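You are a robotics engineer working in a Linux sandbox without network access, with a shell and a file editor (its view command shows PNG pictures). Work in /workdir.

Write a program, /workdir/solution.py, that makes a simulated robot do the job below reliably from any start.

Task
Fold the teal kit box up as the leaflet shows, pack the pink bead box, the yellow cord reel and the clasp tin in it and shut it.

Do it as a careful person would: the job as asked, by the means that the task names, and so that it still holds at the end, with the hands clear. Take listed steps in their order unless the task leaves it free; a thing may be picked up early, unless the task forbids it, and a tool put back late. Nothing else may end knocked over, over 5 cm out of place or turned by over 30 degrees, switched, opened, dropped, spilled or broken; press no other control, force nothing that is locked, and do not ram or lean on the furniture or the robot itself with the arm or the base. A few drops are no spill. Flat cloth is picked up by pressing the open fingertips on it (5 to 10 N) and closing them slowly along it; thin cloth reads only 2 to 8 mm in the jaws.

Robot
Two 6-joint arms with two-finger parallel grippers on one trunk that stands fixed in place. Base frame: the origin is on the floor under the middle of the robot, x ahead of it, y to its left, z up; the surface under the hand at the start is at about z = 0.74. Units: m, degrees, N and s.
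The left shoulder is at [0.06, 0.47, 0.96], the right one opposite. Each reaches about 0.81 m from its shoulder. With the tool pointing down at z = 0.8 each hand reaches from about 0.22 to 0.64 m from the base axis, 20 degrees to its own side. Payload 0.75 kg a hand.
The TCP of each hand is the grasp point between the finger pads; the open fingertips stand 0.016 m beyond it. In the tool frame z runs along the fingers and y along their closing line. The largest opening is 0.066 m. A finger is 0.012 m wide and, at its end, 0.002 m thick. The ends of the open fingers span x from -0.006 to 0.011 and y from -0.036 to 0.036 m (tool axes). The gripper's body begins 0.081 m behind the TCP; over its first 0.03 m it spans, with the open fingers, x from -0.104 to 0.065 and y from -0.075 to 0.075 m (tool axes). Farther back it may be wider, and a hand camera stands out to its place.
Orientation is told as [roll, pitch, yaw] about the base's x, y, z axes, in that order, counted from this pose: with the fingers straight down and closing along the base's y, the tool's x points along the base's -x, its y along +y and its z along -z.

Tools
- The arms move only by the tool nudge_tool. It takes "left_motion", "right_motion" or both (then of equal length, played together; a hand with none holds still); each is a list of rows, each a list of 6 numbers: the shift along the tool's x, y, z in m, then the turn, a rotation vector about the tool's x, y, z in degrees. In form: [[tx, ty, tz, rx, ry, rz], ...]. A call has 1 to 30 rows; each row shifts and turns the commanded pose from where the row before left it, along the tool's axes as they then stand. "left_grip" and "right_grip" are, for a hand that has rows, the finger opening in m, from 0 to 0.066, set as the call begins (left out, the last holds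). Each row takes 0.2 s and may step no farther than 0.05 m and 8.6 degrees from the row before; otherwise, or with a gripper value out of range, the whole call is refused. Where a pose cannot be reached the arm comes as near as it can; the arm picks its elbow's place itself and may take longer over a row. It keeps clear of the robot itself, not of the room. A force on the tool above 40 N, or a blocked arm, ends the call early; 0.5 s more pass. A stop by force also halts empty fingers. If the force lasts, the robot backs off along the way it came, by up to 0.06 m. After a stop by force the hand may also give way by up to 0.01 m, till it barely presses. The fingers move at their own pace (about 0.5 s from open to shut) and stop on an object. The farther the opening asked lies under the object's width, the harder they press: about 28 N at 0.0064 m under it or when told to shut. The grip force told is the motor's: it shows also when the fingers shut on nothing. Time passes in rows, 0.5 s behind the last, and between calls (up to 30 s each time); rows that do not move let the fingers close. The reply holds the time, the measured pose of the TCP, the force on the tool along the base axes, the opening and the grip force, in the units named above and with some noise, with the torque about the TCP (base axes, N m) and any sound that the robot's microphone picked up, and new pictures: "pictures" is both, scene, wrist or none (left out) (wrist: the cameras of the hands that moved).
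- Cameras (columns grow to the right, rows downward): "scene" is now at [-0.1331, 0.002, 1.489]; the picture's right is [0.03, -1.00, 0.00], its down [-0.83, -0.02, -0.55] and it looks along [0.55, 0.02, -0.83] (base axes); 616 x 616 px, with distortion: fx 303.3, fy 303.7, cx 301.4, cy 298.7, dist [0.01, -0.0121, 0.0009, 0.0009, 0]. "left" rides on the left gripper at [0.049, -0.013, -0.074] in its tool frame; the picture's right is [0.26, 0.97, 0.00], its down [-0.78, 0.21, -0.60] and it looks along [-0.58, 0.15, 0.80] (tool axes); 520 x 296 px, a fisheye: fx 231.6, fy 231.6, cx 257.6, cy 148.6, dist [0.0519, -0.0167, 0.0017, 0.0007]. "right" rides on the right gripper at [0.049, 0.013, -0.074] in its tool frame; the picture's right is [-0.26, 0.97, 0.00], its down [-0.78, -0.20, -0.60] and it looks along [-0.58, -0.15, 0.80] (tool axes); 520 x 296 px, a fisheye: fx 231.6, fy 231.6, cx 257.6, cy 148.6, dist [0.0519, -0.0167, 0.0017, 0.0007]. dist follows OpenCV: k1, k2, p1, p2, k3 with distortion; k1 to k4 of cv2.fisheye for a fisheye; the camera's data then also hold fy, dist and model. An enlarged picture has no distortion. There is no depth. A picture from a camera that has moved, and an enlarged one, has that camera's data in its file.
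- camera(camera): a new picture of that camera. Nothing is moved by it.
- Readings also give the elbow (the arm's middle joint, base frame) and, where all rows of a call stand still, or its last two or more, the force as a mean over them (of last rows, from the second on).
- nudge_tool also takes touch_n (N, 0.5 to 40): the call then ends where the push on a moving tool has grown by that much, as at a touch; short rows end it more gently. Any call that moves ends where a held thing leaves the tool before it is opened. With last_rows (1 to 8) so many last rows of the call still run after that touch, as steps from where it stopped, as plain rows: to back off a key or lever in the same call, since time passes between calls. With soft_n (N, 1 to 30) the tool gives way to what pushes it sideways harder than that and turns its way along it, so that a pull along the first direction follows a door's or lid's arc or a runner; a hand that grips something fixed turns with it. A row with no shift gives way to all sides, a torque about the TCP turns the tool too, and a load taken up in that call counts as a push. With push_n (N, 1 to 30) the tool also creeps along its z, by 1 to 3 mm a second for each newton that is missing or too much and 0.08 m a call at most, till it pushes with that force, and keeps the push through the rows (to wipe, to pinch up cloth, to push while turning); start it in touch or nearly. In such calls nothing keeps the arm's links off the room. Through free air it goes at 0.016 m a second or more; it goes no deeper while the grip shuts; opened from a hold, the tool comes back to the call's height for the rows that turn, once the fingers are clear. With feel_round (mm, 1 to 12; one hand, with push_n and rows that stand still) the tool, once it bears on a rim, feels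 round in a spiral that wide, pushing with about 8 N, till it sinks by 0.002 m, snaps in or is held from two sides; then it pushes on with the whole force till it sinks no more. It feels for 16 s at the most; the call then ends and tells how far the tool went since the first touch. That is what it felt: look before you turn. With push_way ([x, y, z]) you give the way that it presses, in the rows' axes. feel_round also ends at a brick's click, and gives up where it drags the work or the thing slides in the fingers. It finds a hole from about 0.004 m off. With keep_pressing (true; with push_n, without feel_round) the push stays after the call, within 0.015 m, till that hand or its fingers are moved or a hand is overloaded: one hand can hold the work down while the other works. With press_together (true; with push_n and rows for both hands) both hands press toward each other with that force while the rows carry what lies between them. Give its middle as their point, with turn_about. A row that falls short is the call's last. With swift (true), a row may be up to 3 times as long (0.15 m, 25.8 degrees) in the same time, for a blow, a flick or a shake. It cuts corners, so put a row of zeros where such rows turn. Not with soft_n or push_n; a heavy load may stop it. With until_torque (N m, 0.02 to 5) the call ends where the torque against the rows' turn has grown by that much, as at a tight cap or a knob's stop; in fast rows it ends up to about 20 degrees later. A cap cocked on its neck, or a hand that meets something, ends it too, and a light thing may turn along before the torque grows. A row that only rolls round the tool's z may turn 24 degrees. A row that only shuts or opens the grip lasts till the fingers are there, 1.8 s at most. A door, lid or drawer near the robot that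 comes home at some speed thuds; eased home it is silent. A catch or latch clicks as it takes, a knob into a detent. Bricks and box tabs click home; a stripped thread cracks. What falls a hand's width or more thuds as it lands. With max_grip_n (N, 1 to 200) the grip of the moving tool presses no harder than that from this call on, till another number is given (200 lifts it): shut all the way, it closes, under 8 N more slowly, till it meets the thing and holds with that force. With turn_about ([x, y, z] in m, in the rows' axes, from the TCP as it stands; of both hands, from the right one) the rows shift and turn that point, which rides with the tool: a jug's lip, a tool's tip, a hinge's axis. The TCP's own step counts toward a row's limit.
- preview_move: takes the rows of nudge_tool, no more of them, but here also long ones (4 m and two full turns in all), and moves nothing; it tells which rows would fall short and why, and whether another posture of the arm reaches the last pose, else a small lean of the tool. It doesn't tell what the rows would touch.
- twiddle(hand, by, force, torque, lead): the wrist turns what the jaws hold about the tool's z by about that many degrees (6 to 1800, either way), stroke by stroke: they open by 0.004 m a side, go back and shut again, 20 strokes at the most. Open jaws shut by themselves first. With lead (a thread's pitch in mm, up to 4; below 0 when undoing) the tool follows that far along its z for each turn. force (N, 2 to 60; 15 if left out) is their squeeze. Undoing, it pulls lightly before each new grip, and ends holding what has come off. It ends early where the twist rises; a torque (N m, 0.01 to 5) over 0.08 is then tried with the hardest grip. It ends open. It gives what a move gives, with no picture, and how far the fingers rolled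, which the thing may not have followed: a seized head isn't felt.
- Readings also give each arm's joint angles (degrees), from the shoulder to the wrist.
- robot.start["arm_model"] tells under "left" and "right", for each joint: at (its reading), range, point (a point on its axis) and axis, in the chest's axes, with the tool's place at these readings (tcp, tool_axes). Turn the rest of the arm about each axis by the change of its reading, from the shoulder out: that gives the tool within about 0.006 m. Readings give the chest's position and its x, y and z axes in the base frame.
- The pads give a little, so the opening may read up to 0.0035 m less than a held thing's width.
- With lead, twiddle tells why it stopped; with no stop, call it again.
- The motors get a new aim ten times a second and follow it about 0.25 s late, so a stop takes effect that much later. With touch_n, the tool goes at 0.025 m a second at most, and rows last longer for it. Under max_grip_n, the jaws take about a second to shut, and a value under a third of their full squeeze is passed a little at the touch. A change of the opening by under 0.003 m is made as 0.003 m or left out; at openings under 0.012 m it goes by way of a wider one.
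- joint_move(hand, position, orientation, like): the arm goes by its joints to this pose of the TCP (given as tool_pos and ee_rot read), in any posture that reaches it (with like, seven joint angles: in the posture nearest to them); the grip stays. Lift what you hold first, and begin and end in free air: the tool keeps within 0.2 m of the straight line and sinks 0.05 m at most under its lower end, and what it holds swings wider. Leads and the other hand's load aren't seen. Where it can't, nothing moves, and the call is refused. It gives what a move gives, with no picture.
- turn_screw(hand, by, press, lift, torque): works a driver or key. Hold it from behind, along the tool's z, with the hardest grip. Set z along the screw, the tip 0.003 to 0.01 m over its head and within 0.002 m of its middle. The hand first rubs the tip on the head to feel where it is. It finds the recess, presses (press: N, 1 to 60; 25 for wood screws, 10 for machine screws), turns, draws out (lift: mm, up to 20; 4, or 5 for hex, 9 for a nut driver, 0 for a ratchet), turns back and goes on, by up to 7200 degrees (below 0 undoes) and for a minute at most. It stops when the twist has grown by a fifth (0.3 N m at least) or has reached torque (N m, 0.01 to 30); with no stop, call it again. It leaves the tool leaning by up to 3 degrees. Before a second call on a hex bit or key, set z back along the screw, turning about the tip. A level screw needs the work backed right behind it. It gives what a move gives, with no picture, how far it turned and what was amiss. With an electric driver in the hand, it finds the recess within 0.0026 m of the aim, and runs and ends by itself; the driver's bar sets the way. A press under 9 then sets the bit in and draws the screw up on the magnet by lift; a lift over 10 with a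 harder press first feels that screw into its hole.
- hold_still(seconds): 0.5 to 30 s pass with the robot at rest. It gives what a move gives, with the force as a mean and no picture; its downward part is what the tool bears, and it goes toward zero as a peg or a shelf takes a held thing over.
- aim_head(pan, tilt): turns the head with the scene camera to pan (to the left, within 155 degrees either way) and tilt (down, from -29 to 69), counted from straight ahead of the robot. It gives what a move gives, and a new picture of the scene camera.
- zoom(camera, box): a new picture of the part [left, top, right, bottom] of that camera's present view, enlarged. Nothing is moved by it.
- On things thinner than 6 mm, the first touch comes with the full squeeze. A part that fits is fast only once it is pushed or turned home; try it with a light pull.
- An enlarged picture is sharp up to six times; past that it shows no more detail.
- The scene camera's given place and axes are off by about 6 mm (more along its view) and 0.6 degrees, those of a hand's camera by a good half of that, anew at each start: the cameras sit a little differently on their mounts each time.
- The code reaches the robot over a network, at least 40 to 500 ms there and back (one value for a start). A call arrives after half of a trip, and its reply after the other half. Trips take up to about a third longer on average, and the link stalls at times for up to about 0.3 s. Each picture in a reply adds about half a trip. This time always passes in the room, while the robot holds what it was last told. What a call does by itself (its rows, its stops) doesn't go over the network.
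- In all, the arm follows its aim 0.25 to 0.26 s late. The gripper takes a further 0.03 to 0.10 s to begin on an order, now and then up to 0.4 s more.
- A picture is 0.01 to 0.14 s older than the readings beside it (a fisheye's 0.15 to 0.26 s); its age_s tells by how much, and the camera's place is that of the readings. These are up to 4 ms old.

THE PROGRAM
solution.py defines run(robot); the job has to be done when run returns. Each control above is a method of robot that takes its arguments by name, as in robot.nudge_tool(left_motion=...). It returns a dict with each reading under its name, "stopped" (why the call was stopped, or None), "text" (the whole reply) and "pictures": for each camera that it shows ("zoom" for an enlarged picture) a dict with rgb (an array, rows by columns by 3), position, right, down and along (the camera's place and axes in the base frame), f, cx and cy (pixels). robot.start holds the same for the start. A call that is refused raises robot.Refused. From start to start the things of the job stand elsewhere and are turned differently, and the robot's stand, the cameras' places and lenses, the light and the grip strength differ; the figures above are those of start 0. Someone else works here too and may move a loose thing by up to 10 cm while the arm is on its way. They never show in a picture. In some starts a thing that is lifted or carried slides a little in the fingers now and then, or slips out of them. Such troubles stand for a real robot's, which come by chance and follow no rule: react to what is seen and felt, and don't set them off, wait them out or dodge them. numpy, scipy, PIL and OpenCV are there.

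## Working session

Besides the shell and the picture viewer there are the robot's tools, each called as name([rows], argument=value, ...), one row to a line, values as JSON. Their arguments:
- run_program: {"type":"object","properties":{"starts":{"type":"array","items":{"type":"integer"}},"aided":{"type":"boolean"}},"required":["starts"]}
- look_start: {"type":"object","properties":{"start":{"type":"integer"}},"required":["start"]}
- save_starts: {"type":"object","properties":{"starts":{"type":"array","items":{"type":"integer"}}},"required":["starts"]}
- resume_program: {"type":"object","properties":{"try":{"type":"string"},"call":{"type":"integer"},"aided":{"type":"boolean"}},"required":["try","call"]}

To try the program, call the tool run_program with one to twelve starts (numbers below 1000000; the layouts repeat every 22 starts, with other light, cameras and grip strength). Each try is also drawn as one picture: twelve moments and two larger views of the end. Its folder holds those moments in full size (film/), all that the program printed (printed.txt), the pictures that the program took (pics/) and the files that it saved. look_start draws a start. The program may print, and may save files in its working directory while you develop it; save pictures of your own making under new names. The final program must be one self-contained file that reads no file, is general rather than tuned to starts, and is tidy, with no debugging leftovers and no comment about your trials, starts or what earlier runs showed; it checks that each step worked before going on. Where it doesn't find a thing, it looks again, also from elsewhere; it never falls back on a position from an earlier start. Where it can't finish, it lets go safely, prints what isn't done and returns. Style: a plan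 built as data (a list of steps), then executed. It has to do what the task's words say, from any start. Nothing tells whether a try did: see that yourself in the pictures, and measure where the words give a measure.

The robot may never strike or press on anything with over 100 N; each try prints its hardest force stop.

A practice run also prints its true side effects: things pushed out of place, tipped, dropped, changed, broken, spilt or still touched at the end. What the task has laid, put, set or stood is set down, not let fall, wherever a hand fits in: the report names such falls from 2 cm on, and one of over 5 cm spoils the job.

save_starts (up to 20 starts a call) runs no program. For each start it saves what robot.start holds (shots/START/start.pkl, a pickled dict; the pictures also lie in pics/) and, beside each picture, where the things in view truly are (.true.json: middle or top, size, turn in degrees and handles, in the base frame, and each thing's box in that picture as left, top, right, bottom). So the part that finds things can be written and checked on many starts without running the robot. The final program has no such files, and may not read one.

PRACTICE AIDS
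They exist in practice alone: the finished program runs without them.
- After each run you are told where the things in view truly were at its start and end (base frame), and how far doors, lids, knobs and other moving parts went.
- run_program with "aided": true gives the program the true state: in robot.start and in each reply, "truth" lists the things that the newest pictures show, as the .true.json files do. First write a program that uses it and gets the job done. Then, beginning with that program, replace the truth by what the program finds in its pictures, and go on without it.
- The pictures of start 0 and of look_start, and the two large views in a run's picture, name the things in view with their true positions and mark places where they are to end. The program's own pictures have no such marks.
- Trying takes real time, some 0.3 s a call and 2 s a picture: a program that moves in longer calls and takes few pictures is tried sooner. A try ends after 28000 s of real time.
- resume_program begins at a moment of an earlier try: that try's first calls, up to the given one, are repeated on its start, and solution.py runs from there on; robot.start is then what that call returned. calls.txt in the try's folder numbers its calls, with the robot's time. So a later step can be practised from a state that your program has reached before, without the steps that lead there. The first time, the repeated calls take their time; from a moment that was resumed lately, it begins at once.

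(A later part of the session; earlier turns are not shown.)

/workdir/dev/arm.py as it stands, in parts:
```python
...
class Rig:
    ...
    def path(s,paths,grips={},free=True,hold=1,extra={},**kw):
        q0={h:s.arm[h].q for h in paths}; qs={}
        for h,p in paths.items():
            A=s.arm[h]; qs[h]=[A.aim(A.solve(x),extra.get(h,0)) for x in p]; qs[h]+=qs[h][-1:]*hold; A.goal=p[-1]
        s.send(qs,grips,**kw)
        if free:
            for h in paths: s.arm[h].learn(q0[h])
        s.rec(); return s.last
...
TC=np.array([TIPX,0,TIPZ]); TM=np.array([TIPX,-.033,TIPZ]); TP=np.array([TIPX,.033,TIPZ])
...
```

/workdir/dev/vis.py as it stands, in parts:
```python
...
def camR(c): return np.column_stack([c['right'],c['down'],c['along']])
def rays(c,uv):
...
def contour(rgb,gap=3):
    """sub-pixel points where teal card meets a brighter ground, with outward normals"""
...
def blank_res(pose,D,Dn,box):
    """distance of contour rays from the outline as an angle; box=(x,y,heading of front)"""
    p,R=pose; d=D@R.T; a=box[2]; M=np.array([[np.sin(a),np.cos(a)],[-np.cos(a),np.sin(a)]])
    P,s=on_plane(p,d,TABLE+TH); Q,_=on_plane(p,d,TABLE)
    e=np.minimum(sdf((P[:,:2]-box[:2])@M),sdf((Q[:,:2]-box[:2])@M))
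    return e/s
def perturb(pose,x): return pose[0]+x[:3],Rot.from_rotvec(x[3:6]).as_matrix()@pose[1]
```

```bash
cd /workdir; dev/l | cut -c1-400; cat > tmp/pr.py <<'E'
import sys; sys.path.insert(0,'/workdir/dev')
from arm import *
np.set_printoptions(precision=2)
DD=pickle.load(open(sorted(glob.glob('/workdir/runs/*/press.pkl'))[-1],'rb')); cal=pickle.load(open('/workdir/tmp/c8.pkl','rb'))
box=np.array([.4461,.0618,np.pi/2])
for h in SG:
  for k in(0,28):
    D=[d[h] for d in DD[k:k+28]]; lag=np.array([d[1]-d[2] for d in D]); W=np.array([d[3] for d in D]); T=np.array([-jac(h,d[2]).T@d[3] for d in D]); tp=np.array([d[5][0]+d[5][1]@TC for d in D])*1000
    print(h,k,'q',D[1][2].round(0),'F',W[2:,:3].min(0),W[2:,:3].max(0))
    for i in range(5): print('   ',D[i][0],lag[i],T[i],W[i,:3],tp[i])
    print('  kp',[(np.polyfit(lag[3:,j],T[3:,j],1).round(2),np.corrcoef(lag[3:,j],T[3:,j])[0,1].round(2)) for j in range(6)])
    A=np.column_stack([W[3:,:3],np.ones(25)]); kk=np.linalg.lstsq(A,tp[3:],rcond=None)[0]; print('  tip mm/N',kk[:3].ravel(),(tp[3:]-A@kk).std(0))
    E=[];F=[]
    for d in D:
        c=d[4]
        if c is None: continue
        p,R=fk(h,d[2])[:2]; cp,cR=R.T@(c['position']-p),R.T@camR(c); p,R=d[5]; x=cal[h]; pose=(p+R@(cp+x[6:9]/1000),R@Rot.from_rotvec(x[9:12],degrees=True).as_matrix()@cR)
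        uv,n=contour(c['rgb']); Dr=rays(c,uv); y=np.zeros(6)
        for s in(.03,.01,.004): y=least_squares(lambda y:np.r_[blank_res(perturb(pose,y),Dr,None,box),y*[.3,.3,.3,.03,.03,.03]],y,loss='cauchy',f_scale=s,x_scale=[.1]*3+[1]*3).x
        E.append(np.r_[y[:3]*1000,np.degrees(y[3:])]); F.append(d[3][:3])
    E=np.array(E); A=np.column_stack([F,np.ones(len(F))]); kk=np.linalg.lstsq(A,E,rcond=None)[0]; print('  cam per 10N\n',np.vstack([kk[:3]*10,kk[3]]),(E-A@kk).std(0))
E
python3 tmp/pr.py 2>&1 | sed 's/np.float64//g;s/array//g'
```

```text
box [446.1  61.8] -0.0 6 
torque: [-0.04, 0.02, 0.0]
right_opening: 0.066
right_finger_force: 0.0
right_joint angles: [52.0, 17.2, 0.0, 76.5, 0.0, 87.0, 51.9]
right_elbow: [0.1501, -0.355, 1.229]
chest position: [0.0002, -0.0, 0.9601]
chest axes: [[1.0, 0.0, 0.0], [0.0, 1.0, 0.0], [0.0, 0.0, 1.0]]
head pan, tilt: [7.9, 48.5] [-0.265  -1.7593 -0.0459  0.0403 -0.0382 -0.2655]
_torque: [-0.06, 0.06, 0.0]
right_opening: 0.066
right_finger_force: 0.1
right_joint angles: [39.6, 3.6, 0.0, 109.3, -0.1, 69.0, 39.5]
right_elbow: [0.12, -0.42, 1.2559]
chest position: [0.0002, -0.0, 0.9601]
chest axes: [[1.0, 0.0, 0.0], [0.0, 1.0, 0.0], [0.0, 0.0, 1.0]]
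head pan, tilt: [7.9, 48.5] [-0.3949 -1.8189  0.1565  0.1041 -0.1041 -0.4201]
     ['stops so far: 1, the hardest at 47 N', 'stopped in row 4 (right hand): the force on the tool passed its limit at 47 N (the readings are from after the stop); the commanded pose is now the measured one']
     ['stops so far: 1, the hardest at 47 N']
     ['stops so far: 1, the hardest at 47 N']
     ['stops so far: 1, the hardest at 47 N']
     ['stops so far: 1, the hardest at 47 N']
     ['stops so far: 1, the hardest at 47 N']
     ['stops so far: 1, the hardest at 47 N']
     ['stops so far: 1, the hardest at 47 N']
     ['stops so far: 1, the hardest at 47 N']
     ['stops so far: 1, the hardest at 47 N']
     ['stops so far: 1, the hardest at 47 N']
     ['stops so far: 1, the hardest at 47 N']
     ['stops so far: 1, the hardest at 47 N']
     ['stops so far: 1, the hardest at 47 N']
     ['stops so far: 1, the hardest at 47 N']
     ['stops so far: 1, the hardest at 47 N']
     ['stops so far: 1, the hardest at 47 N']
     ['stops so far: 1, the hardest at 47 N']
     ['stops so far: 1, the hardest at 47 N']
     ['stops so far: 1, the hardest at 47 N']
     ['stops so far: 1, the hardest at 47 N']
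     ['stops so far: 1, the hardest at 47 N']
     ['stops so far: 1, the hardest at 47 N']
     ['stops so far: 1, the hardest at 47 N']
     ['stops so far: 1, the hardest at 47 N']
     ['stops so far: 1, the hardest at 47 N']
     ['stops so far: 1, the hardest at 47 N']
     ['stops so far: 1, the hardest at 47 N']
     ['stops so far: 1, the hardest at 47 N']
     ['stops so far: 1, the hardest at 47 N']
     ['stops so far: 1, the hardest at 47 N']
     ['stops so far: 1, the hardest at 47 N']
     ['stops so far: 1, the hardest at 47 N']
     ['stops so far: 1, the hardest at 47 N']
     ['stops so far: 1, the hardest at 47 N']
     ['stops so far: 1, the hardest at 47 N']
     ['stops so far: 1, the hardest at 47 N']
     ['stops so far: 1, the hardest at 47 N']
     ['stops so far: 1, the hardest at 47 N']
     ['stops so far: 1, the hardest at 47 N']
     ['stops so far: 1, the hardest at 47 N']
     ['stops so far: 1, the hardest at 47 N']
     ['stops so far: 1, the hardest at 47 N']
     ['stops so far: 1, the hardest at 47 N']
     ['stops so far: 1, the hardest at 47 N']
     ['stops so far: 1, the hardest at 47 N']
     ['stops so far: 1, the hardest at 47 N']
     ['stops so far: 1, the hardest at 47 N']
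     ['stops so far: 1, the hardest at 47 N']
     ['stops so far: 1, the hardest at 47 N']
     ['stops so far: 1, the hardest at 47 N']
     ['stops so far: 1, the hardest at 47 N']
     ['stops so far: 1, the hardest at 47 N']
box [446.1  61.8] -0.0 5 
left 0 q [ 39.  27. 116.   1.  38.  39.] F [-9.07 -4.05  7.34] [ 1.56  9.86 28.6 ]
    free [ 0.08  0.04 -0.12 -0.15 -0.15  0.09] [-0.17  0.48  0.38 -0.11  0.   -0.03] [ 0.1 -0.8  1.3] [335.92 237.26 749.29]
    touch [-0.2  -0.08 -0.55  0.22 -0.66 -0.24] [ 0.18  1.01 -1.17  0.1  -1.04  0.03] [-3.2  3.4  5.6] [333.22 238.55 737.91]
    press [-0.14  0.36 -0.36  0.1  -0.59 -0.08] [-0.18  3.85 -0.05 -0.09 -1.22 -0.03] [-4.42  2.89 13.81] [333.52 238.43 737.81]
    press [-0.17  0.85 -0.24  0.2  -0.49 -0.18] [-0.07  5.47  0.16 -0.03 -1.56 -0.02] [-5.46  4.18 19.16] [333.65 238.42 737.8 ]
    press [-0.16  1.31 -0.06  0.2  -0.5  -0.17] [-0.25  6.81  0.83 -0.05 -1.49  0.03] [-5.72  3.92 22.61] [333.75 238.42 737.8 ]
  kp [(([2.47, 0.23]), (0.93)), (([0.19, 4.66]), (0.04)), (([4.97, 0.71]), (0.92)), (([ 0.66, -0.22]), (0.77)), (([ 1.39, -0.78]), (0.75)), (([0.04, 0.03]), (0.23))]
  tip mm/N [-0.02  0.01  0.01  0.02 -0.02 -0.   -0.01  0.   -0.  ] [0.22 0.11 0.07]
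  cam per 10N
 [[ 0.28 -0.31 -0.    0.01 -0.    0.06]
 [ 0.1   0.08 -0.34 -0.   -0.05 -0.04]
 [-0.3  -0.06 -0.09  0.01 -0.03  0.01]
 [ 2.04 -0.94  2.47 -0.11  0.16 -0.23]] [0.15 0.22 0.15 0.03 0.03 0.04]
left 28 q [25. 45. 82.  1. 38. 24.] F [-11.28  -1.45  10.26] [ 6.94  9.45 23.94]
    free [-0.1   0.55  0.28  0.12 -0.14 -0.33] [-0.09  0.81  0.45 -0.03  0.07 -0.01] [ 0.  -0.2  1.5] [559.11 236.28 752.24]
    touch [-0.03  0.63  0.19  0.26 -0.41 -0.43] [ 0.11  2.19  0.96  0.03 -0.03  0.  ] [-0.4  0.4  4.5] [555.44 238.06 739.1 ]
    press [-0.03  1.09  0.32  0.33 -0.27 -0.48] [ 0.26  5.42  1.49  0.03 -0.44  0.01] [-4.54  2.67 11.96] [555.67 238.06 738.91]
    press [ 0.04  1.55  0.45  0.04 -0.15 -0.27] [0.22 7.6  3.17 0.04 0.01 0.04] [-2.52  1.7  15.4 ] [555.86 238.01 738.81]
    press [ 0.05  2.1   0.36  0.    0.24 -0.21] [ 0.21 10.11  4.61  0.06  0.31  0.06] [-2.12  1.55 19.89] [555.92 238.07 738.72]
  kp [(([2.68, 0.14]), (0.97)), (([2.03, 4.63]), (0.42)), (([4.32, 1.63]), (0.87)), (([0.62, 0.05]), (0.85)), (([ 1.65, -0.12]), (0.86)), (([0.1 , 0.02]), (0.52))]
  tip mm/N [-0.03  0.01  0.03 -0.01  0.02  0.02  0.03 -0.   -0.03] [0.06 0.08 0.08]
  cam per 10N
 [[ 0.44 -0.11  0.02  0.02  0.14 -0.  ]
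 [ 0.12 -0.36  0.24  0.07  0.15  0.07]
 [-0.03 -0.5   0.96  0.22  0.41  0.17]
 [ 2.36 -2.52  2.75 -0.62  0.63 -0.38]] [0.22 0.3  0.45 0.15 0.28 0.12]
right 0 q [ 35.  26. 121.  -3.  34.  34.] F [-12.66 -14.95  13.28] [-2.09  0.5  34.91]
    free [ 0.2   0.12 -0.03 -0.03 -0.07  0.11] [ 0.21  0.49  0.48  0.09  0.07 -0.01] [1.  0.  1.2] [ 345.39 -272.45  750.22]
    touch [ 0.    0.37 -0.58  0.04 -0.64 -0.35] [-0.08  2.3  -1.18 -0.06 -1.42 -0.03] [-5.3 -3.2 10.7] [ 343.91 -274.09  740.2 ]
    press [ 0.02  0.81 -0.38  0.05 -0.63 -0.04] [ 0.14  4.07 -0.76 -0.03 -1.56 -0.05] [-6.15 -4.47 16.15] [ 344.11 -274.12  740.1 ]
    press [ 0.06  1.21 -0.13 -0.05 -0.74  0.08] [ 0.28  5.65  0.2   0.16 -1.49  0.01] [-5.28 -4.57 20.39] [ 344.18 -274.1   740.01]
    press [ 0.07  1.69  0.02 -0.05 -0.73  0.09] [ 0.31  7.69  1.18  0.13 -1.51 -0.01] [-5.19 -4.54 26.27] [ 344.18 -274.2   740.01]
  kp [(([2.4, 0.6]), (0.85)), (([0.25, 6.26]), (0.07)), (([ 4.57, -0.48]), (0.8)), (([ 0.49, -0.06]), (0.7)), (([ 1.35, -0.85]), (0.74)), (([0.1 , 0.06]), (0.48))]
  tip mm/N [-0.03  0.02  0.02 -0.03 -0.08 -0.01  0.01 -0.02 -0.01] [0.11 0.25 0.09]
  cam per 10N
 [[ 0.48 -0.6   0.82  0.02  0.22  0.07]
 [ 0.55 -2.72  5.63  0.03  1.11  0.01]
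 [-0.14 -0.1  -0.72 -0.08 -0.13  0.01]
 [ 0.87 -1.71 -0.11  0.18  0.22 -0.18]] [0.47 2.18 4.15 0.07 0.85 0.04]
right 28 q [22. 42. 87. -3. 33. 19.] F [-10.51  -5.37   7.9 ] [ 4.92  3.41 25.26]
    free [-0.49  0.32  0.53  0.39 -0.3  -0.57] [0.23 0.63 0.72 0.09 0.25 0.04] [1.6 0.1 0.8] [ 560.19 -272.56  753.34]
    touch [-0.31  0.37  0.46 -0.31 -0.48  0.18] [-0.19  0.55  0.22 -0.01 -0.02 -0.  ] [-0.3  0.3  1.2] [ 559.12 -273.26  741.7 ]
    press [-0.28  0.79  0.46 -0.25 -0.18  0.16] [-0.14  3.91  1.71 -0.02  0.16  0.  ] [-1.37 -0.27  7.9 ] [ 559.05 -273.69  740.8 ]
    press [-0.23  1.23  0.63 -0.44 -0.11  0.36] [-0.18  6.12  2.93 -0.01  0.3   0.01] [-1.01 -0.05 12.24] [ 559.16 -273.67  740.61]
    press [-0.22  1.71  0.79 -0.45 -0.11  0.38] [-0.39  7.9   3.68 -0.05  0.51 -0.01] [-2.21 -0.09 15.57] [ 559.16 -273.77  740.61]
  kp [(([2.68, 0.42]), (0.95)), (([2.22, 4.45]), (0.47)), (([3.71, 0.69]), (0.79)), (([0.52, 0.05]), (0.74)), (([1.51, 0.41]), (0.85)), (([ 0.03, -0.01]), (0.15))]
  tip mm/N [-0.03  0.02  0.03 -0.03 -0.13 -0.01  0.03  0.02 -0.02] [0.12 0.11 0.1 ]
  cam per 10N
 [[-1.13 -0.54 -2.12  0.1  -1.17  0.21]
 [ 1.14  0.49  0.92  0.    0.72 -0.08]
 [-0.01 -0.12  0.67 -0.09  0.25  0.03]
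 [ 0.69 -0.92  1.04 -0.34  0.46 -0.14]] [0.88 0.22 1.24 0.11 0.76 0.09]
```

```bash
cd /workdir; ls; wc -l dev/*.py; cat dev/lib.py
```

```text
dev
pics
runs
shots
solution.py
start0
tmp
  138 dev/arm.py
  109 dev/fold.py
   97 dev/lib.py
   18 dev/m.py
   60 dev/vis.py
  422 total
import numpy as np, cv2, pickle, glob, time
from scipy.spatial.transform import Rotation as Rot
np.set_printoptions(precision=4, suppress=True, linewidth=200)
R0=np.diag([-1.,1.,-1.])
def rpy2R(r): return Rot.from_euler('xyz',r,degrees=True).as_matrix()@R0
def R2rpy(R): return Rot.from_matrix(R@R0).as_euler('xyz',degrees=True)
def rot(axis,deg):
    a=np.array(axis,float); return Rot.from_rotvec(a/np.linalg.norm(a)*np.radians(deg)).as_matrix()
def unit(v): v=np.array(v,float); return v/np.linalg.norm(v)
def frame(z,y):
    z=unit(z); y=np.array(y,float); y=unit(y-z*(y@z)); return np.column_stack([np.cross(y,z),y,z])
class Bot:
    def __init__(s,robot):
        s.r=robot; s.last=robot.start; s.cmd={h:s.meas(h) for h in('left','right')}; s.log=[]; s.t0=time.time(); s.cam=robot.start['pictures'].get('scene') or robot.camera(camera='scene')['pictures']['scene']
        if robot.start['t']>0:
            for f in sorted(glob.glob('/workdir/runs/*/hist.pkl'))[::-1]:
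                H=pickle.load(open(f,'rb')); m=[i for i,e in enumerate(H) if e['r']['t']<=robot.start['t']+1e-6]
                if m and np.allclose(H[m[-1]]['r']['right_tool_pos'],robot.start['right_tool_pos'],atol=2e-3) and np.allclose(H[m[-1]]['r']['left_tool_pos'],robot.start['left_tool_pos'],atol=2e-3):
                    s.log=H[:m[-1]+1]; s.cmd=dict(s.log[-1]['cmd']); log('resumed from',f,len(s.log)); break
            else: log('NO RESUME STATE')
    def rec(s):
        s.log.append({'cmd':dict(s.cmd),'r':{k:v for k,v in s.last.items() if k!='pictures'}}); pickle.dump(s.log,open('hist.pkl','wb'))
    def meas(s,h): return np.array(s.last[h+'_tool_pos']),rpy2R(s.last[h+'_ee_rot'])
    def force(s,h): return np.array(s.last[h+'_wrist_force'])
    def rows(s,start,poses):
        p,R=start; out=[]
        for q,Q in poses:
            out.append([*(R.T@(q-p)),*Rot.from_matrix(R.T@Q).as_rotvec(degrees=True)]); p,R=q,Q
        return [[float(x) for x in r] for r in out]
    def interp(s,a,b,n):
        rv=Rot.from_matrix(a[1].T@b[1]).as_rotvec()
        return [(a[0]+(b[0]-a[0])*k/n, a[1]@Rot.from_rotvec(rv*k/n).as_matrix()) for k in range(1,n+1)]
    def count(s,a,b,step,turn):
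        return max(1,int(np.ceil(np.linalg.norm(b[0]-a[0])/step)),int(np.ceil(np.degrees(Rot.from_matrix(a[1].T@b[1]).magnitude())/turn)))
    def play(s,paths,grips={},**kw):
        n=max(len(p) for p in paths.values())
        paths={h:p+[p[-1]]*(n-len(p)) for h,p in paths.items()}
        for i in range(0,n,30):
            a={}
            for h,p in paths.items():
                a[h+'_motion']=s.rows(s.cmd[h],p[i:i+30])
                if grips.get(h) is not None: a[h+'_grip']=grips[h]
            s.last=s.r.nudge_tool(**a,**kw)
            for h,p in paths.items():
                s.cmd[h]=p[i:i+30][-1]
            s.rec()
            if s.last['stopped']: break
        return s.last
    def go(s,left=None,right=None,lg=None,rg=None,step=0.03,turn=7,hold=0,**kw):
        t={h:(np.array(v[0],float),v[1]) for h,v in(('left',left),('right',right)) if v is not None}
        n=max(s.count(s.cmd[h],v,step,turn) for h,v in t.items())
        return s.play({h:s.interp(s.cmd[h],v,n)+[v]*hold for h,v in t.items()},{'left':lg,'right':rg},**kw)
    def show(s,tag,hs=('left','right')):
        for h in hs:
            p,R=s.meas(h); c,C=s.cmd[h]
            log(f"{tag:14s} t={s.last['t']:.1f} {h[0]} p={p} e={((p-c)*1000).round(1)} rot={Rot.from_matrix(R@C.T).as_rotvec(degrees=True).round(1)} F={s.last[h+'_wrist_force']}", s.last['stopped'] or '')
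        ex=[l for l in s.last['text'].split('\n') if not l.startswith(('t:','left_','right_','chest','head','left joints','right joints'))]
        if ex: log('    ',ex)
    def px(s,p,cam=None):
        c=cam or s.cam; d=np.array(p)-c['position']
        return np.array([c['cx']+c['f']*(d@c['right'])/(d@c['along']),c['cy']+c['f']*(d@c['down'])/(d@c['along'])])
    def zoom(s,p,half=50):
        u,v=s.px(p); z=s.r.zoom(camera='scene',box=[int(u-half),int(v-half),int(u+half),int(v+half)]); s.z=z; return z
def angles(r):
    return ' '.join(''.join(w[0] for w in t['name'].split()[3:])+'=%g'%t['now'] for t in sorted(r.get('truth',[]),key=lambda t:t['name']) if 'now' in t and abs(t['now'])>0.3)
def boxpose(r):
    for t in r.get('truth',[]):
        if t['name']=='teal kit box': return t['centre'],t['yaw'],t['tilt']

T0=np.array([[0,0,1.],[0,1,0],[-1,0,0]])
SG={'left':-1,'right':1}
def fk(h,q):
    s=SG[h]; q=[x for i,x in enumerate(q) if len(q)==6 or i!=2]
    S=np.array([0.06,-0.47*s,0.96]); A=rot([0,0,1],s*q[0])@rot([0,1,0],q[1])
    E=S+A@[0.06,0,0.3]; B=A@rot([0,1,0],q[2]-90); W=E+B@[0.3,0,0]
    C=B@rot([1,0,0],s*q[3])@rot([0,1,0],q[4])@rot([1,0,0],s*q[5])
    return W+C@[0.2,0,0],C@T0,E,W
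def ik(h,p,R,flip=False):
    s=SG[h]; S=np.array([0.06,-0.47*s,0.96]); W=np.array(p)-0.2*R[:,2]; d=W-S
    az=np.arctan2(d[1],d[0]); r=np.hypot(d[0],d[1]); L=np.hypot(r,d[2]); a=np.hypot(.06,.3); f=.3
    if L>=a+f: return None
    el=np.arctan2(d[2],r); up=el+np.arccos((a*a+L*L-f*f)/(2*a*L)); fo=el-np.arccos((f*f+L*L-a*a)/(2*f*L))
    q2=np.degrees(np.arctan2(.3,.06)-up); q3=-np.degrees(fo)-q2+90
    B=rot([0,0,1],np.degrees(az))@rot([0,1,0],-np.degrees(fo)); M=B.T@R@T0.T
    q5=np.degrees(np.arccos(np.clip(M[0,0],-1,1))); q4=np.degrees(np.arctan2(M[1,0],-M[2,0])); q6=np.degrees(np.arctan2(M[0,1],M[0,2]))
    if flip: q5=-q5; q4=(q4+360)%360-180; q6=(q6+360)%360-180
    return np.array([s*np.degrees(az),q2,q3,s*q4,q5,s*q6])
LOG=[]
def log(*a):
    with open('log.txt','a') as f: print(*a,file=f)
def q6(r,h): return np.array([x for i,x in enumerate(r[h+'_joint angles']) if i!=2])
def jac(h,q):
    p,R=fk(h,q)[:2]; J=np.zeros((6,6))
    for i in range(6):
        d=np.zeros(6); d[i]=1e-3; p2,R2=fk(h,q+d)[:2]
        J[:3,i]=(p2-p)/np.radians(1e-3); J[3:,i]=Rot.from_matrix(R2@R.T).as_rotvec()/np.radians(1e-3)
    return J
```

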